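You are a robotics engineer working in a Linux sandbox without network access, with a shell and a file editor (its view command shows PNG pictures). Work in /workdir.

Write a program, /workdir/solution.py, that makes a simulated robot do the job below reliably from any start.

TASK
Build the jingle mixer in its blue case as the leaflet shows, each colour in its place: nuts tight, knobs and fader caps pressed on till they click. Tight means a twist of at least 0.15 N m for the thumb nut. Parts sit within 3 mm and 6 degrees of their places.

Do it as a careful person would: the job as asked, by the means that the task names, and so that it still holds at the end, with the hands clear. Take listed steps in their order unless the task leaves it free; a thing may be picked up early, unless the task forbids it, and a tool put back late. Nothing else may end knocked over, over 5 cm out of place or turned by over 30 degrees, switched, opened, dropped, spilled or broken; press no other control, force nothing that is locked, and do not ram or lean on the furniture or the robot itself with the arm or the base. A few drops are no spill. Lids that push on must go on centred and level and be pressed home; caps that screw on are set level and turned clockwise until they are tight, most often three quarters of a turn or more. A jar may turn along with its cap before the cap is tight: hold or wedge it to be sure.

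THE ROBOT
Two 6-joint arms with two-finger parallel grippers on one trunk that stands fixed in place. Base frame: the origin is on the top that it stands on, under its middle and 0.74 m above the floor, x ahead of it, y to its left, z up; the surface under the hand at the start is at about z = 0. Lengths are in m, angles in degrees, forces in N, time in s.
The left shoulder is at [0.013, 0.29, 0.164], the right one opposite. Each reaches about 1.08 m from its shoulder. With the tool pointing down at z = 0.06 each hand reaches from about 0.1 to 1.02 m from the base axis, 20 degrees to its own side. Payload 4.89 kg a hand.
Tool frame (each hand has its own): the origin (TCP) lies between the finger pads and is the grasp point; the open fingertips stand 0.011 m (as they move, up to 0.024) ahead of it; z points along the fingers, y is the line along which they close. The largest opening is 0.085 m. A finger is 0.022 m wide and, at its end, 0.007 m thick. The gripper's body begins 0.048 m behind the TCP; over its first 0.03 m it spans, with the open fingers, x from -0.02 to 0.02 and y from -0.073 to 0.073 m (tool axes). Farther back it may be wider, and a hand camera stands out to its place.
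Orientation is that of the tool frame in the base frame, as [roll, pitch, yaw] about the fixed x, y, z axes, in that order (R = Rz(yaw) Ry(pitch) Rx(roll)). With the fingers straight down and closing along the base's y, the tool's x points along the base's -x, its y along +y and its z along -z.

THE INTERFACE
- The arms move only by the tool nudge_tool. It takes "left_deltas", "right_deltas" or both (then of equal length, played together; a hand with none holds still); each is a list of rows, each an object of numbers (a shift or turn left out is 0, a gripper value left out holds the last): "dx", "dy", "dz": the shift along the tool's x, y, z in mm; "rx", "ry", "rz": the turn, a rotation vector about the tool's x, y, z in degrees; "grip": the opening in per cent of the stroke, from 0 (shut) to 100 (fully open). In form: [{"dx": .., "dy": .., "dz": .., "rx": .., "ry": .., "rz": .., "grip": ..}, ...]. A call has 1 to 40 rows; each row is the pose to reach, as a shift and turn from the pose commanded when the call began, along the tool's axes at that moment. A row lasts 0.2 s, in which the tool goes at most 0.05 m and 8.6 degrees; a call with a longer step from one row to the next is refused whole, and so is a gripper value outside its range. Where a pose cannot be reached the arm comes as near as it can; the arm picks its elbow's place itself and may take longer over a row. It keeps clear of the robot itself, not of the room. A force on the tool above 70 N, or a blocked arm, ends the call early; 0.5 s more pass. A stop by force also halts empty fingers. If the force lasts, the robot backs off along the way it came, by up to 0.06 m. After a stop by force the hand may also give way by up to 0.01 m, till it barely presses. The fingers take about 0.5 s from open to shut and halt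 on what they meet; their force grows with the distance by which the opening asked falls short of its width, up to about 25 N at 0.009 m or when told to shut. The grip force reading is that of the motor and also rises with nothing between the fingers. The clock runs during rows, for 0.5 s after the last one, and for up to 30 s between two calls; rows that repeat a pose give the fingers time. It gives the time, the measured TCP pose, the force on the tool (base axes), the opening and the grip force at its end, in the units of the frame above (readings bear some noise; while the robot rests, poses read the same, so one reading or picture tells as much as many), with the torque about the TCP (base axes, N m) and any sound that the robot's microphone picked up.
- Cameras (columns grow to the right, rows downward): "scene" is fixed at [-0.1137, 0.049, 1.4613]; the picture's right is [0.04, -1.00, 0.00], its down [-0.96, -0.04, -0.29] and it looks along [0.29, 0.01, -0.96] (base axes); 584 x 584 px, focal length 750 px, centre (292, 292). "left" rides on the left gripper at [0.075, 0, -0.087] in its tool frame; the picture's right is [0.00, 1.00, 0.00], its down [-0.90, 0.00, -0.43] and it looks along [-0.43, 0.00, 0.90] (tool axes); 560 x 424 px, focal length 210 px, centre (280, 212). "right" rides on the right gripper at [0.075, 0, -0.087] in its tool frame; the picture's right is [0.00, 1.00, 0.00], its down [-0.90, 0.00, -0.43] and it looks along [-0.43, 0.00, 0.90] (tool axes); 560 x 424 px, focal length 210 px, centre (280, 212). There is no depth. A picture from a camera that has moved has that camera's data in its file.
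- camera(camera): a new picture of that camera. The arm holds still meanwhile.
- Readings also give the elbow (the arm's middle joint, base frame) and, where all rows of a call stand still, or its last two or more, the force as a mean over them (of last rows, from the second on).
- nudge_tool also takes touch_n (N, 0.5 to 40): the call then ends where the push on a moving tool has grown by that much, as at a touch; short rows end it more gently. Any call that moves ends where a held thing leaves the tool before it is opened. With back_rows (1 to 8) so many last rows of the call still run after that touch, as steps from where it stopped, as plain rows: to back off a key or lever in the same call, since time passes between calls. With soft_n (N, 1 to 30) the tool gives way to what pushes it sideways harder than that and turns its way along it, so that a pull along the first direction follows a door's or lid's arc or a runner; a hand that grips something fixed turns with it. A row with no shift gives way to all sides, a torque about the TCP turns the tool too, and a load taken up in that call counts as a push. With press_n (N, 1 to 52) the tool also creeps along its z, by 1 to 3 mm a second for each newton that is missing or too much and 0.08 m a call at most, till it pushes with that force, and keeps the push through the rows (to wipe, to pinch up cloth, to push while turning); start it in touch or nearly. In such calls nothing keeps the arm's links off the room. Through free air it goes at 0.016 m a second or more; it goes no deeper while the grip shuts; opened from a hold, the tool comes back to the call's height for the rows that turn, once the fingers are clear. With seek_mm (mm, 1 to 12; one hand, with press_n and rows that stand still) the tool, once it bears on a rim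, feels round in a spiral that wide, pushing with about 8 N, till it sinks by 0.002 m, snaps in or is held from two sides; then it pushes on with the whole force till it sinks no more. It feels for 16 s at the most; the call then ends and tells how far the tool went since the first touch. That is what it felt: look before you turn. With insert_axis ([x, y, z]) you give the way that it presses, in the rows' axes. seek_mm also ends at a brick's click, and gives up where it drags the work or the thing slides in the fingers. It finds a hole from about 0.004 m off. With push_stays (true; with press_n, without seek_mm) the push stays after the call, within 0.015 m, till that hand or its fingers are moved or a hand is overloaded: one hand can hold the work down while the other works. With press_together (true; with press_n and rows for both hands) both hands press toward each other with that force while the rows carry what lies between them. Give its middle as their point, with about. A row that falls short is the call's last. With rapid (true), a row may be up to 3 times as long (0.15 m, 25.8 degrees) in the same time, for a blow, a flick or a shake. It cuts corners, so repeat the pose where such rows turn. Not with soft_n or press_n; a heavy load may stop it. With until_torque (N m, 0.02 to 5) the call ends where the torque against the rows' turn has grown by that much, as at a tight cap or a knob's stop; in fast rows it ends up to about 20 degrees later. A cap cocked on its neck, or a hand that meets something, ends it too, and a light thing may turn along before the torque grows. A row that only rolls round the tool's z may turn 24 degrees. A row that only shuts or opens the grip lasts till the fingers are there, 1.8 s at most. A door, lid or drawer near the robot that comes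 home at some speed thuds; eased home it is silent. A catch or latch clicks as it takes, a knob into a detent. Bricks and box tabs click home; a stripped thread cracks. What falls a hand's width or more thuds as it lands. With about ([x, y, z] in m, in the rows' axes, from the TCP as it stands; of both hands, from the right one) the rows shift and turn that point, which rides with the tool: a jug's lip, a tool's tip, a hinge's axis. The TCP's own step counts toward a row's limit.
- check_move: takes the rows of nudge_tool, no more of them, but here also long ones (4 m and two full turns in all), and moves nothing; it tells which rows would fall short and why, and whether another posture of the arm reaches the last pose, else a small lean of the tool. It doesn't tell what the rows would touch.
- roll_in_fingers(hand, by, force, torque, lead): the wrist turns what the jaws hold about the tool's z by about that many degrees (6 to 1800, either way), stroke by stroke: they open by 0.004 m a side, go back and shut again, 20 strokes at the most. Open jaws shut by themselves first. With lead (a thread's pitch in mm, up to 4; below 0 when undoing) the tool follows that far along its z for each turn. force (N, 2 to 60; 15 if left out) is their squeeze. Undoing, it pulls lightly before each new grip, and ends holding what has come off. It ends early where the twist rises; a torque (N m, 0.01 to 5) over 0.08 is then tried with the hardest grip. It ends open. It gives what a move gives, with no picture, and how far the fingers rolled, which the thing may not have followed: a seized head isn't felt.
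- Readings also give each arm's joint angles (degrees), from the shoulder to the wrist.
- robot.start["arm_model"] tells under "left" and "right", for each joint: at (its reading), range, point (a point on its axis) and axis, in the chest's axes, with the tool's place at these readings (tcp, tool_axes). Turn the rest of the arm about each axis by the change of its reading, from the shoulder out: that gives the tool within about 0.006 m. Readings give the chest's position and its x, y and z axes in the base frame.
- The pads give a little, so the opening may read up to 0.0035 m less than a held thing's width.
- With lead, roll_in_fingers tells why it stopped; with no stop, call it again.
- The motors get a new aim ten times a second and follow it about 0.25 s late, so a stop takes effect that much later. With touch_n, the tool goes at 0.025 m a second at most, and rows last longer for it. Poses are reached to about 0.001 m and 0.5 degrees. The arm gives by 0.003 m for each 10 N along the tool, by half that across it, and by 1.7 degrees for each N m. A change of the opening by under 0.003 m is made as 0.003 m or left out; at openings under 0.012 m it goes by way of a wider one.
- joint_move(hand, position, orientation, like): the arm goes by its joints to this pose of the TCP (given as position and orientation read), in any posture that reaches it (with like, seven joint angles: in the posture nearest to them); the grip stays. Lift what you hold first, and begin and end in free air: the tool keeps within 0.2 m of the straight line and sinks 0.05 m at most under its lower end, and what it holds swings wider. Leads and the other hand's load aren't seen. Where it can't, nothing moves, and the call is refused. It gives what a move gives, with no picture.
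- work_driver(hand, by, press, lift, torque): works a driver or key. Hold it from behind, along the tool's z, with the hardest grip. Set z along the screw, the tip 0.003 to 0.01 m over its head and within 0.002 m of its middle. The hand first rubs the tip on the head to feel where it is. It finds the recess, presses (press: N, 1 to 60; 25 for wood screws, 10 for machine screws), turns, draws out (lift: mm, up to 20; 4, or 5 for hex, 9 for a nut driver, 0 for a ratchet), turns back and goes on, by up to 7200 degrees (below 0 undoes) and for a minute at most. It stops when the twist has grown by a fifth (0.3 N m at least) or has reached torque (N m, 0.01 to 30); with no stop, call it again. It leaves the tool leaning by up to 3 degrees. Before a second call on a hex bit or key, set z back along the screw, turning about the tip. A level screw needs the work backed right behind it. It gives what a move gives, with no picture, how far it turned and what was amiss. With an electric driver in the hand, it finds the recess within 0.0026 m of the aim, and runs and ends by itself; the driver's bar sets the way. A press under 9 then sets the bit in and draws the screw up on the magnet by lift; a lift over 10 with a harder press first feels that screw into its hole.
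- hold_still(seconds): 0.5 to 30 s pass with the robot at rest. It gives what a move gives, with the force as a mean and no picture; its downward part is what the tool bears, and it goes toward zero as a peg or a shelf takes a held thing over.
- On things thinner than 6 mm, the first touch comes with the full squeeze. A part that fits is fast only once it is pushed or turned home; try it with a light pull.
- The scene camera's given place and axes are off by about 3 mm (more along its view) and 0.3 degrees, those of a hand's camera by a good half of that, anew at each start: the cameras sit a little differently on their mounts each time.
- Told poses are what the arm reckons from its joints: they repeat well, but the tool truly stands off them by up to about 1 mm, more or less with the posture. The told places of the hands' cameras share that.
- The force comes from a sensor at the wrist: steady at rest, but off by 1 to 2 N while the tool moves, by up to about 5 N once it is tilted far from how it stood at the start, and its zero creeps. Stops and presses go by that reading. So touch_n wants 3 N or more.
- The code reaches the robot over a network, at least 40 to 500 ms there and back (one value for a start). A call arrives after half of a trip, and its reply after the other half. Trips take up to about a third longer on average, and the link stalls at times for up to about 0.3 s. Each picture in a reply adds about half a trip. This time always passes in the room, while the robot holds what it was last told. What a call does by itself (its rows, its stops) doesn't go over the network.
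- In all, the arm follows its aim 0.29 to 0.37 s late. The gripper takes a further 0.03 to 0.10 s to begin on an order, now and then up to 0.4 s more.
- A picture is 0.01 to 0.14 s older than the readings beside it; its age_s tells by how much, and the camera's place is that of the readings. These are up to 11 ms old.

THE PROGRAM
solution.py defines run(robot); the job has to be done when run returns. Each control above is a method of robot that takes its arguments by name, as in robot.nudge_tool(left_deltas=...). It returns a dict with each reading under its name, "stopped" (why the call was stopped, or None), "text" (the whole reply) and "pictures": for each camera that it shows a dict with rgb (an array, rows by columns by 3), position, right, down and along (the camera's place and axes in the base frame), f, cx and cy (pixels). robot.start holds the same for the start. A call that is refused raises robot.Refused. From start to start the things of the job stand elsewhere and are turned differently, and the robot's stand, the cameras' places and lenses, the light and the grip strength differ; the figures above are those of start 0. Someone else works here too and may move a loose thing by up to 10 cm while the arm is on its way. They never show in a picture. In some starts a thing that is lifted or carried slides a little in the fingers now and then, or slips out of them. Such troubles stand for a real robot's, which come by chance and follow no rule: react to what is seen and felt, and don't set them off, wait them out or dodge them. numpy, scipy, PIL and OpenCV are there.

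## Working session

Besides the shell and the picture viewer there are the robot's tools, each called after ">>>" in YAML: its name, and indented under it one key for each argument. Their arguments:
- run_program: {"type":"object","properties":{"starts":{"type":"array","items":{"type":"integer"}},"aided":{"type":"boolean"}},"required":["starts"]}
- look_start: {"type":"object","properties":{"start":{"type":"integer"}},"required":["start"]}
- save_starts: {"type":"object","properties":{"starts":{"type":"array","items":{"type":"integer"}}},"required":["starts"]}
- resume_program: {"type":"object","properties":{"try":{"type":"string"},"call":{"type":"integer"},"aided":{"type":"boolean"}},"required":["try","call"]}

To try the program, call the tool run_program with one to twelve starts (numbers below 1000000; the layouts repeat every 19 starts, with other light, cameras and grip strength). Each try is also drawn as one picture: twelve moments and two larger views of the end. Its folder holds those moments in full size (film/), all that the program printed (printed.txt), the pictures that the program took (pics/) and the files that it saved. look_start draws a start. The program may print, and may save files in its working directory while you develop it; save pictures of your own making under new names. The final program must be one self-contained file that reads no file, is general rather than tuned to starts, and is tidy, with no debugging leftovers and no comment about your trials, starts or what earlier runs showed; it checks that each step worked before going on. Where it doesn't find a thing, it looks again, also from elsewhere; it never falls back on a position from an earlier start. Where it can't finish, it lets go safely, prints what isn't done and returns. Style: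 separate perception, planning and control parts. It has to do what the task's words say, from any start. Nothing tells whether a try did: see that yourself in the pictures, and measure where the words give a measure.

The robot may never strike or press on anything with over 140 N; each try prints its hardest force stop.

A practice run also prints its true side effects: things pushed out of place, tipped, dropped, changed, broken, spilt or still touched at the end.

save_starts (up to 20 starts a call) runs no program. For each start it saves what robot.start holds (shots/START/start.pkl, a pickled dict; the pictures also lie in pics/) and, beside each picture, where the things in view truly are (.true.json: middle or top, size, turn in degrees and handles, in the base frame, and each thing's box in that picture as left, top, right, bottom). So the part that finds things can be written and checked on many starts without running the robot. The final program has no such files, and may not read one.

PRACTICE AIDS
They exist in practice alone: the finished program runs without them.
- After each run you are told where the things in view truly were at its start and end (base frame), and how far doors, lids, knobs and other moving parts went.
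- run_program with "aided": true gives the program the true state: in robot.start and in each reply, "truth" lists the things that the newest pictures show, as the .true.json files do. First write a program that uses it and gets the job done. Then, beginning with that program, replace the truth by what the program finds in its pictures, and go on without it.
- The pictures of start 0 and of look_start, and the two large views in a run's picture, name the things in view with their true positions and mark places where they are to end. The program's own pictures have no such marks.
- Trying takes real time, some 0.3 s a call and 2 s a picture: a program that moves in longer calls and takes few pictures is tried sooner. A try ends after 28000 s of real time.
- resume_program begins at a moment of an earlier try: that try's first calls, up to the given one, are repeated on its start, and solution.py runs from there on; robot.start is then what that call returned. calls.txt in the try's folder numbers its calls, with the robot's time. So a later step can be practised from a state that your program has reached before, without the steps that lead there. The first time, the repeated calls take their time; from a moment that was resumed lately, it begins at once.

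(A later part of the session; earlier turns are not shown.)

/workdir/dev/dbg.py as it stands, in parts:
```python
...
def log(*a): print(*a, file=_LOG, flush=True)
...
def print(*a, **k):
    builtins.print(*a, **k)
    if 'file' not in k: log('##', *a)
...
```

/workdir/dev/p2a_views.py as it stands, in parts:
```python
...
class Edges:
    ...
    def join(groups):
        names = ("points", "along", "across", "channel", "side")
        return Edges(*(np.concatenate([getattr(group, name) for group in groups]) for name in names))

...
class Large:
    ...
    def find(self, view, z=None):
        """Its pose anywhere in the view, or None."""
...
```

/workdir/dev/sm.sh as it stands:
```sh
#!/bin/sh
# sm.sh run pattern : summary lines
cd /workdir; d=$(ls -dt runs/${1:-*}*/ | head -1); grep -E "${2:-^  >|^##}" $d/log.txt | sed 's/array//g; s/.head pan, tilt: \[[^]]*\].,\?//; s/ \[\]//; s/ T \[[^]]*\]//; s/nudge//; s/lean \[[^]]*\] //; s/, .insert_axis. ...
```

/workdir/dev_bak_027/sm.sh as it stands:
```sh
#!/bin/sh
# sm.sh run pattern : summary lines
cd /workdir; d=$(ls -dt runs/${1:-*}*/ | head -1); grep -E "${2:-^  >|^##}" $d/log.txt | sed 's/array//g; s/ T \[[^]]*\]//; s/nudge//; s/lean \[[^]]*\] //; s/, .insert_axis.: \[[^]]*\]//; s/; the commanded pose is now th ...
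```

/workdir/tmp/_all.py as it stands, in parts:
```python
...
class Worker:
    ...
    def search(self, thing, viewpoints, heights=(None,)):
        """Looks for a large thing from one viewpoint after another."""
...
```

```bash
cd /workdir; cp -r dev dev_bak_032; cat > tmp/chk.py <<'E'
import sys,glob,re
nums=lambda s:[float(x) for x in re.findall(r'-?\d+\.?\d*',s)]
for d in sorted(glob.glob(f'/workdir/runs/{sys.argv[1]}*')):
    L=open(d+'/log.txt').read().split('\n')
    heard=[re.search(r"heard[^']*",l).group(0) for l in L if 'heard' in l]
    nuts=[]
    for i,l in enumerate(L):
        if "'until_torque': 0.18" in l and 'stop' in l:
            nuts.append((nums(l[l.find(' T ['):])[2],nums(L[i+1][L[i+1].find(' T ['):])[2]))
    force=max(nums(l[l.find('] w '):])[1] for l in L if ' r nudge' in l)
    other=set(h[6:60] for h in heard if 'snap' not in h and 'click' not in h)
    print(d.split('/')[-1],'clicks',sum('snap' in h or 'click' in h for h in heard),'seeks',sum('seek_mm' in l for l in L),'p25',sum("'press_n': 25" in l for l in L),'p32',sum("'press_n': 32" in l for l in L),'grip',force,'nuts',' '.join(f'{a:.2f}/{b:.2f}' for a,b in nuts),'NO',sum('note_place (False' in l for l in L),other or '')
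E
python tmp/chk.py 032; python tmp/chk.py 030; dev/sm.sh 032_start67 '.' 170 | grep -B4 -A3 '^## Set' | cut -c1-170;  dev/sm.sh 032_start56 '.' 170 | grep -B6 -A9 '^## Set'
```

```text
032_start54 clicks 9 seeks 4 p25 8 p32 0 grip 40.4 nuts -0.12/0.16 -0.22/0.04 -0.18/0.11 -0.09/0.15 NO 0 
032_start56 clicks 9 seeks 1 p25 7 p32 0 grip 35.8 nuts -0.23/-0.02 -0.21/0.13 -0.14/0.28 -0.15/0.12 NO 1 
032_start57 clicks 9 seeks 2 p25 9 p32 0 grip 43.4 nuts -0.05/0.15 -0.15/0.01 -0.16/0.07 -0.12/0.02 NO 0 
032_start64 clicks 9 seeks 2 p25 9 p32 0 grip 33.5 nuts -0.23/0.04 -0.18/0.22 -0.15/0.25 -0.22/0.22 NO 0 
032_start65 clicks 9 seeks 5 p25 9 p32 0 grip 28.6 nuts -0.18/0.11 -0.15/0.21 -0.20/-0.01 -0.19/0.11 NO 0 
032_start67 clicks 9 seeks 4 p25 9 p32 0 grip 34.7 nuts -0.15/0.24 -0.16/0.23 -0.18/0.18 -0.18/0.21 NO 0 
032_start68 clicks 9 seeks 1 p25 8 p32 0 grip 22.5 nuts -0.24/-0.08 -0.17/0.11 -0.19/0.01 -0.18/0.08 NO 0 
032_start69 clicks 9 seeks 3 p25 8 p32 0 grip 42.4 nuts -0.18/0.36 -0.18/0.30 -0.19/0.14 -0.23/0.24 NO 0 
032_start70 clicks 9 seeks 2 p25 8 p32 0 grip 30.6 nuts -0.18/0.19 -0.13/0.28 -0.14/0.15 -0.14/0.24 NO 0 
032_start79 clicks 9 seeks 2 p25 9 p32 0 grip 23.8 nuts -0.22/0.01 -0.22/0.05 -0.15/0.10 -0.16/0.11 NO 0 
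032_start82 clicks 9 seeks 2 p25 9 p32 0 grip 30.6 nuts -0.18/0.14 -0.19/0.20 -0.17/0.17 -0.18/0.13 NO 0 
032_start90 clicks 9 seeks 5 p25 9 p32 0 grip 22.5 nuts -0.17/0.05 -0.18/0.05 -0.12/0.17 -0.13/0.00 NO 0 
030_start51 clicks 9 seeks 3 p25 8 p32 0 grip 42.5 nuts -0.19/0.03 -0.10/0.25 -0.18/-0.03 -0.12/0.05 NO 0 
030_start52 clicks 9 seeks 7 p25 8 p32 0 grip 44.5 nuts -0.16/0.18 -0.12/0.24 -0.19/0.15 -0.16/0.18 NO 0 
030_start53 clicks 9 seeks 8 p25 8 p32 0 grip 23.5 nuts -0.16/0.06 -0.19/0.11 -0.21/0.05 -0.16/0.11 NO 0 
030_start54 clicks 0 seeks 2 p25 0 p32 0 grip 40.2 nuts  NO 0 
030_start55 clicks 9 seeks 2 p25 9 p32 0 grip 36.4 nuts -0.19/0.32 -0.20/0.28 -0.18/0.28 -0.20/0.32 NO 0 
030_start56 clicks 4 seeks 7 p25 4 p32 0 grip 35.6 nuts -0.22/0.04 -0.12/0.06 -0.21/0.09 -0.18/0.13 NO 0 
030_start58 clicks 9 seeks 12 p25 2 p32 0 grip 41.5 nuts -0.20/0.17 -0.17/0.22 -0.17/0.10 -0.16/0.33 NO 0 
030_start59 clicks 9 seeks 2 p25 9 p32 0 grip 42.6 nuts -0.17/0.15 -0.14/0.11 -0.16/0.08 -0.12/0.07 NO 0 
030_start61 clicks 9 seeks 5 p25 9 p32 0 grip 22.6 nuts -0.21/0.06 -0.17/0.10 -0.20/0.07 -0.18/0.01 NO 0 
030_start62 clicks 9 seeks 2 p25 9 p32 0 grip 37.6 nuts -0.16/0.17 -0.15/0.22 -0.20/0.13 -0.15/0.18 NO 0 
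030_start64 clicks 0 seeks 2 p25 0 p32 0 grip 33.4 nuts  NO 0 
030_start66 clicks 9 seeks 12 p25 9 p32 0 grip 43.5 nuts -0.21/0.04 -0.16/0.10 -0.15/0.11 -0.16/0.05 NO 0 
183 t354/447 r {'touch_n': 4.5} [325.2 -94.2 31.3] yaw -0.1 F [-0.5, -0.2, -0.1] w 38.4 0.1 
184 t356/449 r [325.2 -94.1 31.4] yaw -0.1 F [-0.6, -0.5, 0.5] w 24.8 33.9 
185 check every row is in reach
186 t358/453 r [325. -93.7 113. ] yaw -0.1 F [-0.3, -0.3, -0.3] w 0.0 24.8 ['stop 6 (right hand): the held thing left the tool']
## Setback: the right arm was stopped: stopped in row 6 (right hand): the held thing left the tool.
187 t360/454 r [325. -93.8 113. ] yaw -0.1 F [-0.3, -0.2, -0.3] w 8.0 0.0 
188 t361/455 r [324.9 -93.9 115.3] yaw -0.1 F [-0.2, 0.0, -0.3] w 8.0 0.0 
189 check every row is in reach
--
304 t679/992 r [201.3 -7.9 89.7] yaw 45.0 F [-0.3, -0.1, -0.3] w 24.8 33.9 
305 camera right
 > held_shift ('thumb nut', ([-0.55, -0. , 27.4 ]), 0.6, [(([-0.6, 0.1, 0.3]), 1)])
 > note_deck (False, '[270.7 108.6 0. ] yaw -90.07')
## Setback: the mixer is no longer where it was.
306 check every row is in reach
307 t684/998 r [ 340.2 -120.4 66.3] yaw 45.0 F [-0.1, -0.4, -0.3] w 24.8 34.3 
308 t687/1003 r {'touch_n': 4.5} [ 340.3 -120.3 31.5] yaw 45.0 F [0.3, -0.1, 0.6] w 24.8 33.9 ['stop 13 (right hand): TOUCH']
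--
324 t710/1025 r [201.8 -7. 89. ] yaw 44.8 F [-0.7, -0.3, -0.6] w 24.8 33.4 
325 camera right
 > held_shift ('thumb nut', ([ 0.21, 0. , 27.3 ]), 0.6, [(([-0.3, -0.2, -0.3]), 1)])
 > note_deck (False, '[270.5 108.5 0. ] yaw -90.11')
## Setback: the mixer is no longer where it was.
326 check every row is in reach
327 t714/1031 r [ 340.8 -120.5 66.5] yaw 44.8 F [-0.2, -0.5, 0.0] w 24.8 33.8 
328 t718/1034 r {'touch_n': 4.5} [ 340.9 -119.7 31.2] yaw 44.8 F [0.1, -0.1, 0.6] w 24.8 34.1 ['stop 13 (right hand): TOUCH']
--
 > note_parts (1, 4)
 > approach ('red', 'fader cap', '[ 11.8 -274.3 0. ] yaw 93.03', 1.0, False,)
485 t1019/1424 r [ 17.9 -258.1 45.5] yaw 68.1 F [1.5, 0.1, 1.5] w 46.4 0.0 
486 t1020/1424 r {'touch_n': 4.5} [ 18. -258.2 45.5] yaw 68.1 F [1.5, 0.1, 1.5] w 46.4 0.1 ["right hand out of reach, approached as far as the arm can: row 1 (row 1: the 
## Setback: the fingers met something beside the fader cap.
487 t1022/1425 r [ 18. -258.2 45.5] yaw 68.1 F [1.2, 0.2, 1.5] w 54.5 0.1 
488 t1024/1426 r [ 33.6 -220. 115.3] yaw 68.1 F [1.6, 0.5, 1.4] w 54.5 0.0 
489 check every row is in reach
 > search ('front panel', '[551.2 384.5 17.4] yaw -106.20 tilt 6.87')
152 check every row is in reach
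153 t236/314 l [545.7 264.7 112.9] yaw -16.5 F [-0.1, 0.6, 0.8] w 27.9 0.0 
154 camera left
155 t238/316 l [540.2 265.2 70.7] yaw -16.5 F [-0.2, 0.6, 0.8] w 27.9 0.0 
156 t240/317 l {'touch_n': 4.5} [538.5 264.6 59. ] yaw -16.5 F [0.1, 0.3, -0.2] w 27.9 0.0 ['stop 5 (left hand): TOUCH']
## Setback: the fingers met something over the front panel.
157 t242/318 l [548.2 264.9 130.6] yaw -16.5 F [-0.5, 0.5, -0.1] w 27.9 0.0 
158 t244/320 l [309. 60.9 170.9] yaw 0.2 F [0.6, 0.6, 0.2] w 84.8 0.0 
159 camera left
 > search ('case', '[268.9 61. -0. ] yaw -89.74')
160 camera right
161 t248/324 l [541.3 419.2 280.3] yaw 0.1 F [-0.2, 0.2, 0.0] w 84.8 0.0 
162 camera left
 > search ('front panel', '[551.1 384.4 17.5] yaw -106.18 tilt 6.83')
163 check every row is in reach
```

```bash
cd /workdir; ls; wc -l dev/*.py; cat dev/p1_common.py dev/p2a_views.py
```

```text
dev
dev_bak_027
dev_bak_032
log.txt
pics
runs
shots
solution.py
start0
survey
tmp
   46 dev/ba.py
   27 dev/cam.py
   70 dev/dbg.py
   12 dev/dv.py
    5 dev/ed.py
   41 dev/lib0.py
   47 dev/lib1.py
  122 dev/p1_common.py
  384 dev/p2a_views.py
  272 dev/p2b_parts.py
   84 dev/p2c_bench.py
   76 dev/p3a_reach.py
  250 dev/p3b_plans.py
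  119 dev/p4a_control.py
  419 dev/p4b_skills.py
   99 dev/p5_job.py
   13 dev/vw.py
   18 dev/x_drop.py
 2104 total
"""Builds the jingle mixer in its blue case, as the leaflet beside it shows.

The file has five parts: measures, perception, planning, control and the job itself.
Lengths are in mm and angles in degrees. The case, the board and the panel share one set of
axes: u along the long side, v away from the FRONT wall, z up.
"""
import copy
import itertools
import math
from dataclasses import dataclass, replace

import cv2
import numpy as np
from scipy import fft
from scipy.ndimage import map_coordinates
from scipy.optimize import least_squares, linear_sum_assignment
from scipy.spatial.transform import Rotation

# ======================================================================================
# Measures and geometry
# ======================================================================================

UP = np.array([0.0, 0.0, 1.0])

CASE_SIZE, RIM_Z = (270.0, 170.0), 33.8
BOARD_SIZE, BOARD_Z = (259.0, 159.0), 22.4
PANEL_SIZE, PANEL_Z = (270.0, 170.0), 37.1
RACK_Z = 18.5
STUDS, STUD_Z = [(-117.0, -67.0), (117.0, 67.0), (-117.0, 67.0), (117.0, -67.0)], 46.0
COLUMNS = (-80.0, -42.0, -4.0)
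SHAFTS, SHAFT_Z = [(u, v) for v in (50.0, 10.0) for u in COLUMNS], 50.5
LEVERS, LEVER_Z = [(u, -52.0) for u in COLUMNS], 47.0
SLOT_V = -38.0
FRAMES = [(40.0, -4.0), (82.0, -4.0), (40.0, -46.0), (82.0, -46.0)]
METER = (55.0, 50.0)
HANDLE_U, HANDLE_SIZE = 119.0, (9.0, 50.0, 22.0)
TRAY_SIZE, TRAY_RIM_Z, TRAY_FLOOR_Z = (270.0, 250.0), 12.0, 4.0
LEAFLET_SIZE, PLAN_MIDDLE, PLAN_SCALE = (420.0, 300.0), (134.3, 45.6, 0.0), 0.4013


def rotation(vector):
    return Rotation.from_rotvec(np.asarray(vector, float), degrees=True).as_matrix()


def rotation_vector(matrix):
    return Rotation.from_matrix(matrix).as_rotvec(degrees=True)


def turn_z(angle):
    c, s = math.cos(math.radians(angle)), math.sin(math.radians(angle))
    return np.array([[c, -s, 0.0], [s, c, 0.0], [0.0, 0.0, 1.0]])


def wrap(angle, period=360.0):
    return (angle + period / 2) % period - period / 2


def norm(vector):
    return np.linalg.norm(vector, axis=-1)


def unit(vector):
    return vector / np.maximum(norm(vector), 1e-9)[..., None]


class Pose:
    """A frame: its origin p and its axes R (as columns)."""

    def __init__(self, p, R=None):
        self.p = np.array(p, float)
        self.R = np.eye(3) if R is None else np.array(R, float)

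    @staticmethod
    def flat(x, y, z, yaw=0.0):
        return Pose((x, y, z), turn_z(yaw))

    def __matmul__(self, other):
        return Pose(self.p + self.R @ other.p, self.R @ other.R)

    def __call__(self, points):
        return np.asarray(points, float) @ self.R.T + self.p

    def inverse(self):
        return Pose(-self.R.T @ self.p, self.R.T)

    def shifted(self, shift):
        return Pose(self.p + shift, self.R)

    def raised(self, height):
        return self.shifted(height * UP)

    def at_height(self, z):
        return self.raised(z - self.p[2])

    def nudged(self, step):
        """Shifted by step[:3] and turned about its origin by step[3:], both in the outer axes."""
        return Pose(self.p + step[:3], rotation(step[3:]) @ self.R)

    def levelled(self):
        return Pose.flat(*self.p, self.yaw)

    def distance(self, other):
        return norm(self.p - other.p)

    def angle(self, other):
        return norm(rotation_vector(self.R.T @ other.R))

    @property
    def yaw(self):
        return math.degrees(math.atan2(self.R[1, 0], self.R[0, 0]))

    @property
    def tilt(self):
        return math.degrees(math.acos(np.clip(self.R[2, 2], -1, 1)))


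class Setback(Exception):
    """A step did not go as planned."""


LEAFLET_LEAN = Pose((0, 0, 0), rotation((60, 0, 0)))

# ======================================================================================
# Perception: pictures and edge fitting
# ======================================================================================

# The lower edge of the gripper in its own camera's picture (one half, as columns from the side
# and rows from the bottom), at three openings.
GRIPPER_OUTLINES = {
    0.0: [(72, 0), (190, 130), (215, 144), (245, 146), (255, 152), (262, 183), (269, 193),
          (280, 193), (280, 165), (280, 115), (280, 72), (280, 72)],
    42.0: [(23, 0), (135, 130), (160, 141), (190, 143), (205, 150), (222, 182), (231, 191),
           (244, 191), (247, 165), (238, 115), (230, 72), (280, 72)],
    85.0: [(-12, 0), (70, 108), (95, 117), (125, 122), (150, 135), (172, 168), (188, 181),
           (204, 181), (208, 155), (186, 95), (190, 72), (280, 72)],
}
LUMA = np.array([0.3, 0.59, 0.11])
FLAT, LEVEL, FREE = (0, 1, 5), (0, 1, 2, 5), (0, 1, 2, 3, 4, 5)


def gripper_mask(shape, opening):
    """The pixels that the gripper covers, with a margin."""
    openings = sorted(GRIPPER_OUTLINES)
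    outlines = np.array([GRIPPER_OUTLINES[o] for o in openings], float)
    outline = np.apply_along_axis(lambda values: np.interp(opening, openings, values), 0, outlines)
    mask = np.zeros(shape, np.uint8)
    cv2.fillPoly(mask, [np.vstack([outline, [(280, 0)]]).round().astype(np.int32)], 1)
    mask = cv2.dilate(mask | mask[:, ::-1], cv2.getStructuringElement(cv2.MORPH_ELLIPSE, (9, 9)))
    return mask[::-1] > 0


class View:
    """A picture from a hand's camera. mount is the correction of that camera's told place."""

    def __init__(self, picture, opening, mount):
        self.rgb = np.asarray(picture["rgb"], np.float32)
        axes = np.array([picture["right"], picture["down"], picture["along"]], float).T
        self.told = Pose(1000 * np.array(picture["position"]), Rotation.from_matrix(axes).as_matrix())
        self.focal = picture["f"]
        self.middle = np.array([picture["cx"], picture["cy"]]) - 0.5
        self.free = ~gripper_mask(self.rgb.shape[:2], opening)
        self.free[:3] = self.free[-3:] = self.free[:, :3] = self.free[:, -3:] = False
        self.pose = self.told
        self.remount(mount)

    def remount(self, mount):
        self.pose = self.told @ Pose(mount[:3], rotation(mount[3:]))

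    def within(self, frame):
        """The same view, told in the axes of the given frame."""
        view = copy.copy(self)
        view.pose = frame.inverse() @ self.pose
        return view

    def project(self, points):
        local = (np.asarray(points, float) - self.pose.p) @ self.pose.R
        return self.middle + self.focal * local[..., :2] / np.maximum(local[..., 2:], 1.0)

    def rays(self, pixels):
        flat = (np.asarray(pixels, float) - self.middle) / self.focal
        return np.concatenate([flat, np.ones_like(flat[..., :1])], -1) @ self.pose.R.T

    def at_height(self, pixels, z):
        rays = self.rays(pixels)
        return self.pose.p + rays * (z - self.pose.p[2]) / np.minimum(rays[..., 2:], -1e-3)

    def shows(self, pixels):
        rows, columns = self.free.shape
        index = np.round(pixels).astype(int)
        return self.free[index[..., 1].clip(0, rows - 1), index[..., 0].clip(0, columns - 1)]

    def colours(self, pixels):
        pixels = np.asarray(pixels, float)
        where = [pixels[..., 1], pixels[..., 0]]
        return np.stack([map_coordinates(self.rgb[..., k], where, order=1, mode="nearest")
                         for k in range(3)], -1)

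    def resample(self, points):
        """The picture at a grid of points in space, and which of them it shows."""
        pixels = self.project(points).astype(np.float32)
        return cv2.remap(self.rgb, pixels, None, cv2.INTER_LINEAR), self.shows(pixels)


def plane_grid(pose, half_x, half_y, pitch):
    """Points in the xy plane of a frame: x grows with the column and y with the row."""
    x, y = np.meshgrid(np.arange(-half_x, half_x, pitch), np.arange(-half_y, half_y, pitch))
    return pose(np.stack([x, y, 0 * x], -1))


class Edges:
    """Samples of a thing's edges. Along `across`, the mix of colour channels `channel` falls.

    `side` is 1 for an edge that is clean only when seen over the surface behind it, -1 for one that
    is clean only from the front, and 0 for any. Blur makes a small bright or dark shape look larger or
    smaller all round; `swell` is how many pixels of that are put up with."""
    swell = 0.0

    def __init__(self, points, along, across, channel, side=0):
        self.points, self.along, self.across = (np.array(a, float) for a in (points, along, across))
        self.channel = np.broadcast_to(np.array(channel, float), self.points.shape)
        self.side = np.broadcast_to(side, len(self.points))

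    def seen_from(self, eye):
        return self.side * ((self.points - eye) * self.across).sum(1) >= 0

    def profiles(self, colours, samples):
        return (colours * self.channel[samples, None]).sum(2)

    def tolerance(self, view, pose):
        """How many pixels an edge may be off. Rounded corners show more from near by."""
        return max(0.7, (0.5 + 0.5 * view.focal / view.pose.distance(pose)) * bool(self.swell))

    @staticmethod
    def join(groups):
        names = ("points", "along", "across", "channel", "side")
        return Edges(*(np.concatenate([getattr(group, name) for group in groups]) for name in names))

    @staticmethod
    def rectangle(centre, size, z, channel, side=0, pitch=4.0):
        points, across = [], []
        for axis, sign in itertools.product((0, 1), (-1, 1)):
            reach = size[1 - axis] / 2 - 2
            for offset in np.linspace(-reach, reach, max(2, round(size[1 - axis] / pitch))):
                point = np.array([*centre, z], float)
                point[axis] += sign * size[axis] / 2
                point[1 - axis] += offset
                points.append(point)
                across.append(sign * np.eye(3)[axis])
        return Edges(points, np.cross(UP, across), across, channel, side)

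    @staticmethod
    def circle(centre, radius, z, channel, side=0, count=12):
        angles = np.arange(count) * 2 * np.pi / count
        across = np.stack([np.cos(angles), np.sin(angles), 0 * angles], 1)
        return Edges(np.array([*centre, z]) + radius * across, np.cross(UP, across), across, channel, side)


@dataclass
class Matches:
    """Edge samples that were found in one view: where, and across which direction."""
    view: View
    points: np.ndarray
    pixels: np.ndarray
    normals: np.ndarray
    expected: int
    swell: float

    def errors(self, pose):
        errors = ((self.view.project(pose(self.points)) - self.pixels) * self.normals).sum(1)
        return errors - np.clip(errors.clip(-1.5, 1.5).sum() / (len(errors) + 2), -self.swell, self.swell)


def steepest(steps, offsets):
    """For each row of steps: the offset of its peak, the peak, and whether it is a true peak."""
    k = steps.argmax(1).clip(1, steps.shape[1] - 2)
    before, peak, after = (steps[np.arange(len(k)), k + i] for i in (-1, 0, 1))
    fraction = 0.5 * (before - after) / np.minimum(before - 2 * peak + after, -1e-9)
    where = offsets[k] + (offsets[1] - offsets[0]) * fraction.clip(-1, 1)
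    return where, peak, (peak >= before) & (peak >= after)


def match_edges(view, edges, pose, reach, least_step=7.0):
    """Looks for each edge sample within `reach` pixels of where the pose puts it."""
    points, along, across = pose(edges.points), edges.along @ pose.R.T, edges.across @ pose.R.T
    pixels = view.project(points)
    tangents = unit(view.project(points + 0.1 * along) - pixels)
    normals = tangents[:, ::-1] * (1, -1)
    normals *= np.sign(((view.project(points + 0.1 * across) - pixels) * normals).sum(1))[:, None]
    usable = view.shows(pixels) & edges.seen_from(pose.inverse()(view.pose.p))
    pixels, normals = pixels[usable], normals[usable]
    offsets = np.arange(-reach - 1.5, reach + 1.6, 0.5)
    profile = edges.profiles(view.colours(pixels[:, None] + offsets[:, None] * normals[:, None]), usable)
    where, step, is_peak = steepest(profile[:, :-4] - profile[:, 4:], offsets[2:-2])
    pixels = pixels + where[:, None] * normals
    found = is_peak & (step > least_step) & view.shows(pixels)
    return Matches(view, edges.points[usable][found], pixels[found], normals[found], usable.sum(), edges.swell)


@dataclass
class Fit:
    """A fitted pose, the share of the edges in view that bear it out, and their number."""
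    pose: Pose
    share: float
    count: int


def solve_pose(matches, pose, freedom, scale):
    def moved(values):
        step = np.zeros(6)
        step[list(freedom)] = values
        return pose.nudged(step)

    def errors(values):
        trial = moved(values)
        return np.concatenate([m.errors(trial) for m in matches] + [0.02 * values])

    return moved(least_squares(errors, np.zeros(len(freedom)), loss="cauchy", f_scale=scale, max_nfev=12).x)


def fit_edges(views, edges, pose, freedom, reaches=(6, 4, 2.5, 1.5)):
    matches = []
    for reach in reaches:
        matches = [match_edges(view, edges, pose, reach) for view in views]
        pose = solve_pose(matches, pose, freedom, reach / 4)
    count = int(sum((abs(m.errors(pose)) < edges.tolerance(m.view, pose)).sum() for m in matches))
    return Fit(pose, count / max(sum(m.expected for m in matches), 1), count)


def search_edges(view, edges, plane, yaws, pitch=2.5, half=400.0):
    """For each yaw, the best score and pose of an edge model whose first edge lies in the plane."""
    grid = plane_grid(plane, half, half, pitch)
    image, shown = view.resample(grid)
    channel, height = edges.channel[0], edges.points[0, 2]
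    plain = cv2.GaussianBlur(image @ channel.astype(np.float32), (0, 0), 0.8)
    slope = cv2.Sobel(plain, -1, 1, 0, scale=-0.125) + 1j * cv2.Sobel(plain, -1, 0, 1, scale=-0.125)
    slope *= cv2.erode(shown.astype(np.uint8), np.ones((5, 5))) / (abs(slope) + 4)
    frequency = fft.fftfreq(len(slope)).astype(np.float32) ** 2
    spectrum = fft.fft2(slope) * np.exp(-28 * (frequency + frequency[:, None]))
    level = abs(edges.points[:, 2] - height) < 4
    signs = np.sign(edges.channel[level] @ channel)
    peaks = []
    for yaw in yaws:
        cells = np.round(edges.points[level] @ turn_z(yaw).T / pitch).astype(int)
        across = edges.across[level] @ turn_z(yaw).T
        template = np.zeros(slope.shape, np.complex64)
        np.add.at(template, (cells[:, 1], cells[:, 0]), signs * (across[:, 0] + 1j * across[:, 1]))
        score = fft.ifft2(spectrum * np.conj(fft.fft2(template))).real
        peak = np.unravel_index(score.argmax(), score.shape)
        peaks.append((score[peak], Pose(grid[peak], plane.R) @ Pose.flat(0, 0, -height, yaw)))
    return peaks


def distinct_best(peaks, wanted):
    poses = []
    for _, pose in sorted(peaks, key=lambda peak: -peak[0]):
        if len(poses) < wanted and all(pose.distance(p) > 15 or pose.angle(p) > 10 for p in poses):
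            poses.append(pose)
    return poses


def calibrate_mount(views, edges, pose):
    """The camera's true place on its hand, from views from several sides of one thing on the table."""
    spread = np.array([1.5, 1.5, 2.5, 0.2, 0.2, 0.2])
    values = np.r_[np.zeros(6), pose.p[:2], pose.yaw]

    def adopt(values):
        for view in views:
            view.remount(values[:6])
        return Pose.flat(*values[6:8], 0, values[8])

    def errors(values, matches, scale):
        trial = adopt(values)
        misses = np.concatenate([m.errors(trial) for m in matches])
        return np.r_[misses / (1 + (misses / scale) ** 2) ** 0.25, values[:6] / spread]

    for reach in (10, 7, 4, 2, 1.5):
        pose = adopt(values)
        matches = [match_edges(view, edges, pose, reach) for view in views]
        values = least_squares(errors, values, args=(matches, reach / 4)).x
    return values[:6], adopt(values)


# ======================================================================================
# Perception: the large things
# ======================================================================================

def case_edges():
    """The origin lies on the table, under the case's middle."""
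    blue = (-1, 0, 1)
    return Edges.join([Edges.rectangle((0, 0), CASE_SIZE, RIM_Z, blue, side=1),
                       Edges.rectangle((0, 0), CASE_SIZE, 0, blue, side=-1, pitch=12)])


def board_edges(in_case):
    """The origin lies in the middle of the board's upper face."""
    green, bright = np.array([0.0, 1.0, -0.3]), np.array([1.0, 0.0, 0.0])
    blocks = [(METER, (45.2, 19), 17.3), (np.mean(FRAMES, 0), (80.2, 80.2), 4.2)]
    return Edges.join(
        [Edges.rectangle((0, 0), BOARD_SIZE, 0, green if in_case else (-1, 1, 0), pitch=6)]
        + [Edges.rectangle(frame, (33.3, 33.3), z, green, side, pitch=8 if in_case else 4)
           for frame in FRAMES for z, side in ((3.3, -1), (0, 1))]
        + [Edges.rectangle(centre, size, z, -green, side)
           for centre, size, height in blocks for z, side in ((height, 1), (0, -1))]
        + [Edges.rectangle(shaft, (15.9, 15.9), 9.4, bright) for shaft in SHAFTS]
        + [Edges.rectangle((u, SLOT_V), (11.7, 51.6), 8.6, bright) for u in COLUMNS])


def panel_edges():
    """The origin lies in the middle of the plate's upper face."""
    pale = np.array([0.0, 0.3, 0.7])
    return Edges.join(
        [Edges.rectangle((0, 0), PANEL_SIZE, 0, pale, pitch=6)]
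        + [Edges.circle(stud, 3.5, 0, -pale, count=8) for stud in STUDS]
        + [Edges.circle(shaft, 4.2, 0, -pale, count=8) for shaft in SHAFTS]
        + [Edges.rectangle((u, SLOT_V), (6.4, 43.4), 0, -pale) for u in COLUMNS]
        + [Edges.rectangle(frame, (29.5, 29.5), 0, -pale) for frame in FRAMES]
        + [Edges.rectangle(METER, (48.5, 22.5), 0, -pale)]
        + [Edges.rectangle((u, 0), HANDLE_SIZE[:2], HANDLE_SIZE[2], -pale, side=1) for u in (-HANDLE_U, HANDLE_U)])


def tray_edges():
    """The tray of small parts. The origin lies on the table, under its middle."""
    return Edges.rectangle((0, 0), TRAY_SIZE, TRAY_RIM_Z, (-1, 0, 1), pitch=3)


def leaflet_edges():
    """The sheet and its plan. The origin is the middle of the lower edge, and y runs up the sheet."""
    pale = np.array([0.0, 0.0, 1.0])
    plan = Edges.join(
        [Edges.rectangle((0, 0), PANEL_SIZE, 0, -pale, pitch=10), Edges.rectangle(METER, (48.5, 22.5), 0, -pale)]
        + [Edges.circle(stud, 12.5, 0, -pale) for stud in STUDS]
        + [Edges.circle(shaft, 10, 0, -pale) for shaft in SHAFTS]
        + [Edges.rectangle((u, 0), HANDLE_SIZE[:2], 0, -pale) for u in (-HANDLE_U, HANDLE_U)])
    plan.points = on_plan(plan.points)
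    return Edges.join([Edges.rectangle((0, LEAFLET_SIZE[1] / 2), LEAFLET_SIZE, 0, pale, pitch=8), plan])


def on_plan(points):
    """Where the leaflet's FROM ABOVE plan draws these points of the panel."""
    return np.asarray(points, float) * PLAN_SCALE + PLAN_MIDDLE


@dataclass(eq=False)
class Large:
    """A large thing: its edges, the height at which to search for it and how it may lie."""
    name: str
    edges: Edges
    search_z: float
    yaws: range
    freedom: tuple
    least_share: float

    def track(self, view, pose, freedom=None):
        """Its pose near a known one, or None."""
        fit = fit_edges([view], self.edges, pose, freedom or self.freedom)
        return fit.pose if self.trusts(fit) else None

    def refine(self, view, pose):
        """Its pose where it is known to lie flat and is partly hidden, or None."""
        fit = fit_edges([view], self.edges, pose, FLAT, (5, 3, 2, 1.5))
        return fit.pose if fit.share > 0.3 and fit.count > 45 and fit.pose.distance(pose) < 5 else None

    def find(self, view, z=None):
        """Its pose anywhere in the view, or None."""
        planes = self.planes(view, z or self.search_z)
        peaks = [peak for plane in planes for peak in search_edges(view, self.edges, plane, self.yaws)]
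        fits = [fit_edges([view], self.edges, guess, self.freedom, (7, 5, 4, 2.5, 1.5))
                for guess in distinct_best(peaks, 4)]
        fits = [fit for fit in fits if self.trusts(fit) and self.looks_right(view, fit.pose)]
        return max(fits, key=lambda fit: fit.count).pose if fits else None

    def planes(self, view, z):
        return [Pose(view.at_height(view.middle - (0, 60), z))]

    def trusts(self, fit):
        return fit.share > self.least_share and fit.count > 90

    def looks_right(self, view, pose):
        return True


class BlueCase(Large):
    """The case has the tray's length, and is told from it by its blue rim."""

    def looks_right(self, view, pose):
        pixels = view.project(pose(self.edges.points - 4 * self.edges.across))
        red, _, blue = np.median(view.colours(pixels[view.shows(pixels)]), 0)
        return blue > 1.28 * red and abs(pose.p[2]) < 12


class Leaning(Large):
    """A sheet that stands on the table and leans back from the robot."""

    def planes(self, view, z):
        return [Pose.flat(view.pose.p[0] + ahead, view.pose.p[1], z, yaw) @ LEAFLET_LEAN
                for ahead in range(100, 380, 14) for yaw in range(-110, -69, 10)]


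CASE = BlueCase("case", case_edges(), RIM_Z, range(-180, 0, 2), LEVEL, 0.6)
BOARD = Large("circuit board", board_edges(False), RACK_Z, range(-180, 180, 3), FREE, 0.5)
LAID_BOARD = replace(BOARD, edges=board_edges(True))
PANEL = Large("front panel", panel_edges(), RACK_Z, range(-180, 180, 3), FREE, 0.5)
TRAY = Large("tray", tray_edges(), TRAY_RIM_Z, range(-180, 0, 2), LEVEL, 0.55)
LEAFLET = Leaning("leaflet", leaflet_edges(), 5.0, range(1), LEVEL, 0.55)
```

```bash
cd /workdir; cat dev/p2b_parts.py dev/p2c_bench.py
```

```text
# ======================================================================================
# Perception: the small parts
# ======================================================================================

PAINT = {"red": (200, 55, 52), "orange": (230, 125, 48), "ochre": (170, 130, 45), "yellow": (225, 190, 55),
         "green": (62, 130, 68), "blue": (62, 100, 180), "purple": (100, 62, 138), "white": (225, 225, 222)}
WARM = ("orange", "ochre", "yellow")
HUES = {("red",): (-18, 13), WARM: (13, 75), ("green",): (95, 160), ("blue",): (205, 240), ("purple",): (250, 295)}


def oblong(width, length):
    return np.array([(1, 1), (-1, 1), (-1, -1), (1, -1)]) * (width / 2, length / 2)


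def disc(radius, corners=24):
    angles = np.arange(corners) * 2 * np.pi / corners
    return radius * np.stack([np.cos(angles), np.sin(angles)], 1)


@dataclass(eq=False)
class Kind:
    """A kind of small part, as prisms (outline, foot, top) round the middle of its foot.

    It looks the same after a turn by `symmetry`, or after any turn if that is 0."""
    name: str
    size: tuple
    prisms: list
    symmetry: float
    colours: tuple

    @property
    def height(self):
        return self.size[2]

    @property
    def corners(self):
        return [np.array([(*corner, z) for corner in outline for z in (foot, top)])
                for outline, foot, top in self.prisms]


PAD = Kind("pad", (26, 26, 22), [(oblong(25.6, 25.6), 0, 21.8), (oblong(32, 32), 0, 2)], 90,
           ("green", "orange", "purple", "white"))
NUT = Kind("thumb nut", (24.5, 24.5, 14), [(disc(12.3), 5, 14)], 0, ("ochre",))
KNOB = Kind("knob", (20, 20, 19), [(disc(9.8), 0.5, 18.7)], 0, ("red", "blue", "yellow"))
CAP = Kind("fader cap", (14, 24, 16), [(oblong(13.5, 23.3), 0.5, 15.7)], 180, ("red", "blue", "yellow"))
KINDS = (PAD, NUT, KNOB, CAP)


@dataclass(eq=False)
class Part:
    """A small part that was seen, and how well its outline matched."""
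    kind: Kind
    colour: str
    pose: Pose
    quality: float = 1.0

    @property
    def middle(self):
        return self.pose((0, 0, self.kind.height / 2))


def tint(colours):
    """Colours freed of their brightness."""
    return unit(np.asarray(colours, float) + 8)


class Outline(Edges):
    """The silhouette of a part: where its own tint ends."""
    swell = 1.1

    def __init__(self, kind):
        self.kind = kind
        samples = []
        for index, (outline, foot, top) in enumerate(kind.prisms):
            corners = np.c_[outline, np.zeros(len(outline))]
            sides = np.roll(corners, -1, 0) - corners
            walls = unit(np.cross(sides, UP))
            for corner, side, wall, before in zip(corners, sides, walls, np.roll(walls, 1, 0)):
                for start, span, face in ((top, side, UP), (foot, side, -UP), (foot, (top - foot) * UP, before)):
                    count = round(norm(span * (1, 1, 0.6)) / 2.6)
                    samples += [(corner + start * UP + (k + 1) / (count + 1) * span, unit(span), wall, face, index)
                                for k in range(count)]
        points, along, self.wall, self.face, self.prism = map(np.array, zip(*samples))
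        super().__init__(points, along, self.wall + self.face, LUMA)

    def seen_from(self, eye):
        sight = eye - self.points
        seen = ((sight * self.wall).sum(1) > 0) != ((sight * self.face).sum(1) > 0)
        if len(self.kind.prisms) > 1:
            for index, corners in enumerate(self.kind.corners):
                bounds = (np.array([corners.min(0), corners.max(0)])[:, None] - self.points) / (sight + 1e-9)
                seen &= (self.prism == index) | (bounds.min(0).max(1) > bounds.max(0).min(1))
        return seen

    def profiles(self, colours, samples):
        tints = tint(colours)
        return -255 * norm(tints - (np.median(tints[:, 0], 0) if len(tints) else 0))


def white_top_edges():
    """A white pad has the tray's tint, but its top is brighter than its sides and than what is behind it."""
    edges = Edges.rectangle((0, 0), (25.5, 25.5), PAD.height - 0.3, (0.2, 0.3, 0.5), pitch=2.6)
    edges.swell = 1.2
    return edges


OUTLINES = {kind: Outline(kind) for kind in KINDS}
WHITE_TOP = white_top_edges()


def hue_saturation_value(colours):
    hsv = cv2.cvtColor(np.float32(colours).reshape(-1, 1, 3) / 255, cv2.COLOR_RGB2HSV).reshape(np.shape(colours))
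    return (hsv[..., 0] + 40) % 360 - 40, hsv[..., 1], hsv[..., 2]


def colour_blobs(view):
    """Patches of the parts' colours: the colours that each may be, and its outline."""
    hue, saturation, value = hue_saturation_value(cv2.GaussianBlur(view.rgb, (0, 0), 0.7))
    lit = view.free & (value > 0.13)
    wood = lit & (hue > 25) & (hue < 55) & (saturation > 0.2) & (saturation < 0.5)
    wood_hue, wood_saturation = np.median([hue[wood], saturation[wood]], 1) if wood.sum() > 3000 else (38, 0.35)
    unlike_wood = (saturation - wood_saturation) / 0.2 + (abs(hue - wood_hue) / 13) ** 2
    for colours, least in [(colours, 1) for colours in HUES] + [(WARM, 1.6)]:
        low, high = HUES[colours]
        mask = lit & (unlike_wood > least) & (hue >= low) & (hue < high) & (saturation > 0.3)
        mask = cv2.morphologyEx(mask.astype(np.uint8), cv2.MORPH_OPEN, np.ones((3, 3)))
        mask = cv2.morphologyEx(mask, cv2.MORPH_CLOSE, np.ones((3, 3)))
        for contour in cv2.findContours(mask, cv2.RETR_EXTERNAL, cv2.CHAIN_APPROX_NONE)[0]:
            if 30 < cv2.contourArea(contour) < 12000:
                yield colours, contour[:, 0]


def silhouette(view, kind, pose):
    return cv2.convexHull(view.project(pose(np.vstack(kind.corners))).astype(np.float32))


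def centroid(polygon):
    moments = cv2.moments(polygon)
    return np.array([moments["m10"], moments["m01"]]) / max(moments["m00"], 1e-9)


def overlay(view, kind, pose, hull):
    """Slides the pose till the part's silhouette lies on the hull; gives the overlap and that pose."""
    z = pose((0, 0, kind.height / 2))[2]
    pose = pose.shifted(view.at_height(centroid(hull), z) - view.at_height(centroid(silhouette(view, kind, pose)), z))
    shape = silhouette(view, kind, pose)
    shared = cv2.intersectConvexConvex(shape, hull)[0]
    return shared / (cv2.contourArea(shape) + cv2.contourArea(hull) - shared), pose


def ring(radius, z, count=8):
    return np.c_[disc(radius, count), np.full(count, z)]


def has_hole(view, part):
    """Whether the middle of the part's top is darker than all that lies round it."""
    inner, outer = (view.colours(view.project(part.pose(ring(radius, part.kind.height, 24)))).max(-1)
                    for radius in (1.2, 5.3))
    return np.median(inner) < 0.85 * outer.min()


def has_colour(view, part):
    top = view.colours(view.project(part.pose(ring(5, part.kind.height))))
    hue, saturation, value = hue_saturation_value(np.median(top, 0))
    if part.colour == "white":
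        return saturation < 0.22 and value > 0.45
    low, high = next(span for colours, span in HUES.items() if part.colour in colours)
    return low <= hue < high and saturation > 0.3


def fit_part(view, kind, colour, pose, freedom=FLAT, reaches=(3, 2, 1.5)):
    freedom = tuple(axis for axis in freedom if axis != 5 or kind.symmetry)
    models = [OUTLINES[kind]] + [WHITE_TOP] * (colour == "white")
    fit = max((fit_edges([view], edges, pose, freedom, reaches) for edges in models), key=lambda fit: fit.share)
    part = Part(kind, colour, fit.pose, fit.share * min(fit.count / 14, 1))
    if not has_colour(view, part) or has_hole(view, part) != (kind is NUT):
        part.quality *= 0.6
    return part


def coloured_parts(view, support):
    """Upright coloured parts. support(point) is the height on which a part stands there, or None."""
    for colours, contour in colour_blobs(view):
        hull = cv2.convexHull((contour[:, None] + oblong(0.8, 0.8)).reshape(-1, 2).astype(np.float32))
        foot = support(view.at_height(centroid(hull), 12))
        if foot is None:
            continue
        guesses = []
        for kind in KINDS:
            for colour in set(colours) & set(kind.colours):
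                x, y, _ = view.at_height(centroid(hull), foot + kind.height / 2)
                overlap, pose = max((overlay(view, kind, Pose.flat(x, y, foot, yaw), hull)
                                     for yaw in np.arange(0, kind.symmetry or 1, 10)), key=lambda pair: pair[0])
                if overlap > 0.55:
                    part = fit_part(view, kind, colour, pose)
                    part.quality *= min(overlap + 0.15, 1)
                    guesses.append(part)
        if guesses:
            yield max(guesses, key=lambda part: part.quality)


def white_pads(view, support, pitch=1.6):
    """Colourless squares of a pad's size that are brighter than what lies on each of their sides."""
    guesses = []
    half = round(PAD.size[0] / 2 / pitch)
    for yaw in range(0, 90, 15):
        grid = plane_grid(Pose.flat(*view.at_height(view.middle - (0, 70), PAD.height + 2), yaw), 256, 256, pitch)
        image, shown = view.resample(grid)
        pale = cv2.GaussianBlur(image[..., 2], (0, 0), 1.0)
        sides = []
        for axis, window in enumerate(((13, 3), (3, 13))):
            slope = np.gradient(pale, axis=axis)
            slope = cv2.blur(shown * slope / (abs(slope) + 2), window)
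            sides += [np.roll(sign * slope, sign * half, axis) for sign in (-1, 1)]
        score = (np.min(sides, 0) + np.mean(sides, 0)) * (hue_saturation_value(image)[1] < 0.22)
        peaks = (score == cv2.dilate(score, np.ones((15, 15)))) & (score > 0.5)
        guesses += [(value, Pose.flat(*spot, yaw)) for value, spot in zip(score[peaks], grid[peaks])
                    if support(spot) is not None]
    for guess in distinct_best(guesses, 3):
        foot = support(guess.p)
        x, y, _ = view.at_height(view.project(guess.p), foot + PAD.height)
        yield fit_part(view, PAD, "white", Pose.flat(x, y, foot, guess.yaw))


def spot_parts(view, support, known=(), least_quality=0.66):
    """The upright parts in a view. Those known from before are also looked for right where they were."""
    found = [*coloured_parts(view, support), *sorted(white_pads(view, support), key=lambda part: part.quality)[-1:]]
    found.sort(key=lambda part: -part.quality)
    found += [fit_part(view, part.kind, part.colour, part.pose) for part in known]
    parts = []
    for part in found:
        if part.quality > least_quality and all(norm(part.middle - other.middle) > 12 for other in parts):
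            parts.append(part)
    return parts


def held_shift(view, part):
    """How far a held part seems shifted along the hand's x. View and part are in the hand's axes."""
    edges = OUTLINES[part.kind]
    seen = edges.seen_from(part.pose.inverse()(view.pose.p)) | (edges.points[:, 2] > part.kind.height - 1)
    points = part.pose(edges.points[seen & (abs(edges.along @ part.pose.R[1]) > 0.7)])
    points = points[abs(points[:, 1]) < part.kind.size[0] / 2 - 2.5]
    shifts = np.arange(-9, 9.1, 0.2)
    colours = view.colours(view.project(points + shifts[:, None, None] * (1, 0, 0)))
    steps, shifts = norm(colours[6:] - colours[:-6]), shifts[3:-3]
    return shifts[((steps / (steps + 20)).mean(1) - 0.01 * abs(shifts)).argmax()]


def colour_costs(colours, names):
    return norm(tint(colours)[:, None] - tint([PAINT[name] for name in names]))


def read_plan(view, leaflet):
    """The colours that the leaflet's plan gives to the frames, shafts and levers, or None."""
    def colour_at(place):
        pixels = view.project(leaflet(on_plan(ring(4, 0) * (0.7, 1.3, 1) + (*place, 0))))
        return np.median(view.colours(pixels), 0) if view.shows(pixels).all() else np.zeros(3)

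    grey = np.mean([colour_at(place) for place in ((18, 28), (61, -72), (97, 30), (-100, -35))], 0)
    plan = {}
    for kind, places in ((PAD, FRAMES), (KNOB, SHAFTS), (CAP, LEVERS)):
        names = kind.colours * (len(places) // len(kind.colours))
        costs = colour_costs([colour_at(place) * (170, 168, 158) / (grey + 1) for place in places], names)
        rows, columns = linear_sum_assignment(costs)
        regret = costs[:, columns] - costs[rows, columns][:, None]
        if any(names[columns[i]] != names[columns[j]] and regret[i, j] + regret[j, i] < 0.1
               for i, j in itertools.combinations(rows, 2)):
            return None
        plan[kind] = [names[column] for column in columns]
    return plan


# ======================================================================================
# Perception: what is known of the bench
# ======================================================================================

SEAT_Z = {PAD: BOARD_Z, NUT: PANEL_Z + 0.2, KNOB: PANEL_Z + 1, CAP: PANEL_Z + 1}
ENTRY_Z = {PAD: BOARD_Z + 3.5, NUT: STUD_Z, KNOB: SHAFT_Z, CAP: LEVER_Z}


@dataclass(eq=False)
class Place:
    """Where a small part belongs. Once it is filled, `offset` is how far from there the part was seen."""
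    kind: Kind
    colour: str
    spot: tuple
    filled: bool = False
    offset: tuple = (0.0, 0.0)
    attempts: int = 0


class Bench:
    """The poses of the things, as the right hand's camera last saw them.

    `top` is the uppermost of case, board and panel so far, and `deck` its frame, set down on the table."""

    def __init__(self):
        self.top = CASE
        self.deck = self.tray = self.leaflet = None
        self.places, self.loose = [], []

    def support(self, point):
        """The height on which a part would stand there, or None where none can."""
        def over(frame, size):
            return frame is not None and (abs(frame.inverse()(point)[:2]) < np.divide(size, 2)).all()

        if over(self.leaflet.levelled() @ Pose.flat(0, 300, 0), (LEAFLET_SIZE[0], 600)):
            return None
        if over(self.deck, CASE_SIZE):
            return PANEL_Z if self.top is PANEL else BOARD_Z
        return TRAY_FLOOR_Z if over(self.tray, TRAY_SIZE) else 0.0

    def seat(self, place, turn=0.0):
        """A place's pose. The panel has play on the studs and shafts; the parts that are on them show how it lies."""
        guide = {NUT: NUT, KNOB: KNOB, CAP: KNOB}.get(place.kind)
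        offsets = [other.offset for other in self.places if other.filled and other.kind is guide]
        spot = place.spot + np.sum([(0, 0), *offsets], 0) / (len(offsets) + 0.5)
        return self.deck @ Pose.flat(*spot, SEAT_Z[place.kind], turn)

    def fitted(self):
        return [Part(place.kind, place.colour, self.seat(place)) for place in self.places if place.filled]

    def note_parts(self, view, reach=400.0):
        """Brings the list of loose parts up to date. Returns those that this view shows."""
        near = [part for part in self.loose if part.pose.distance(view.pose) < 0.7 * reach
                and view.shows(silhouette(view, part.kind, part.pose)).all()]
        seen = [part for part in spot_parts(view, self.support, near) if part.pose.distance(view.pose) < reach
                and all(norm((part.middle - other.middle)[:2]) > 18 for other in self.fitted())]
        self.loose = seen + [part for part in self.loose if (part not in near or has_colour(view, part))
                             and all(norm(part.middle - other.middle) > 14 for other in seen)]
        return seen

    def forget(self, part):
        self.loose = [other for other in self.loose if other is not part]

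    def stock(self, kind, colour):
        return [part for part in self.loose if (part.kind, part.colour) == (kind, colour)]

    def note_deck(self, view):
        """Measures the uppermost plate anew. Tells whether it is still about where it was."""
        thing, z = {CASE: (CASE, 0), BOARD: (LAID_BOARD, BOARD_Z), PANEL: (PANEL, PANEL_Z)}[self.top]
        pose = thing.refine(view, self.deck.raised(z))
        if pose:
            self.deck = pose.at_height(0)
        return pose is not None

    def note_place(self, view, place):
        """Marks the place as filled if the view shows its part in it. Tells whether it does."""
        seat = self.seat(place)
        part = fit_part(view, place.kind, place.colour, seat)
        if part.quality < 0.45 or part.pose.distance(seat) > 3 or part.pose.angle(seat) > 5:
            return False
        place.filled, place.offset = True, self.deck.inverse()(part.pose.p)[:2] - place.spot
        return True
```

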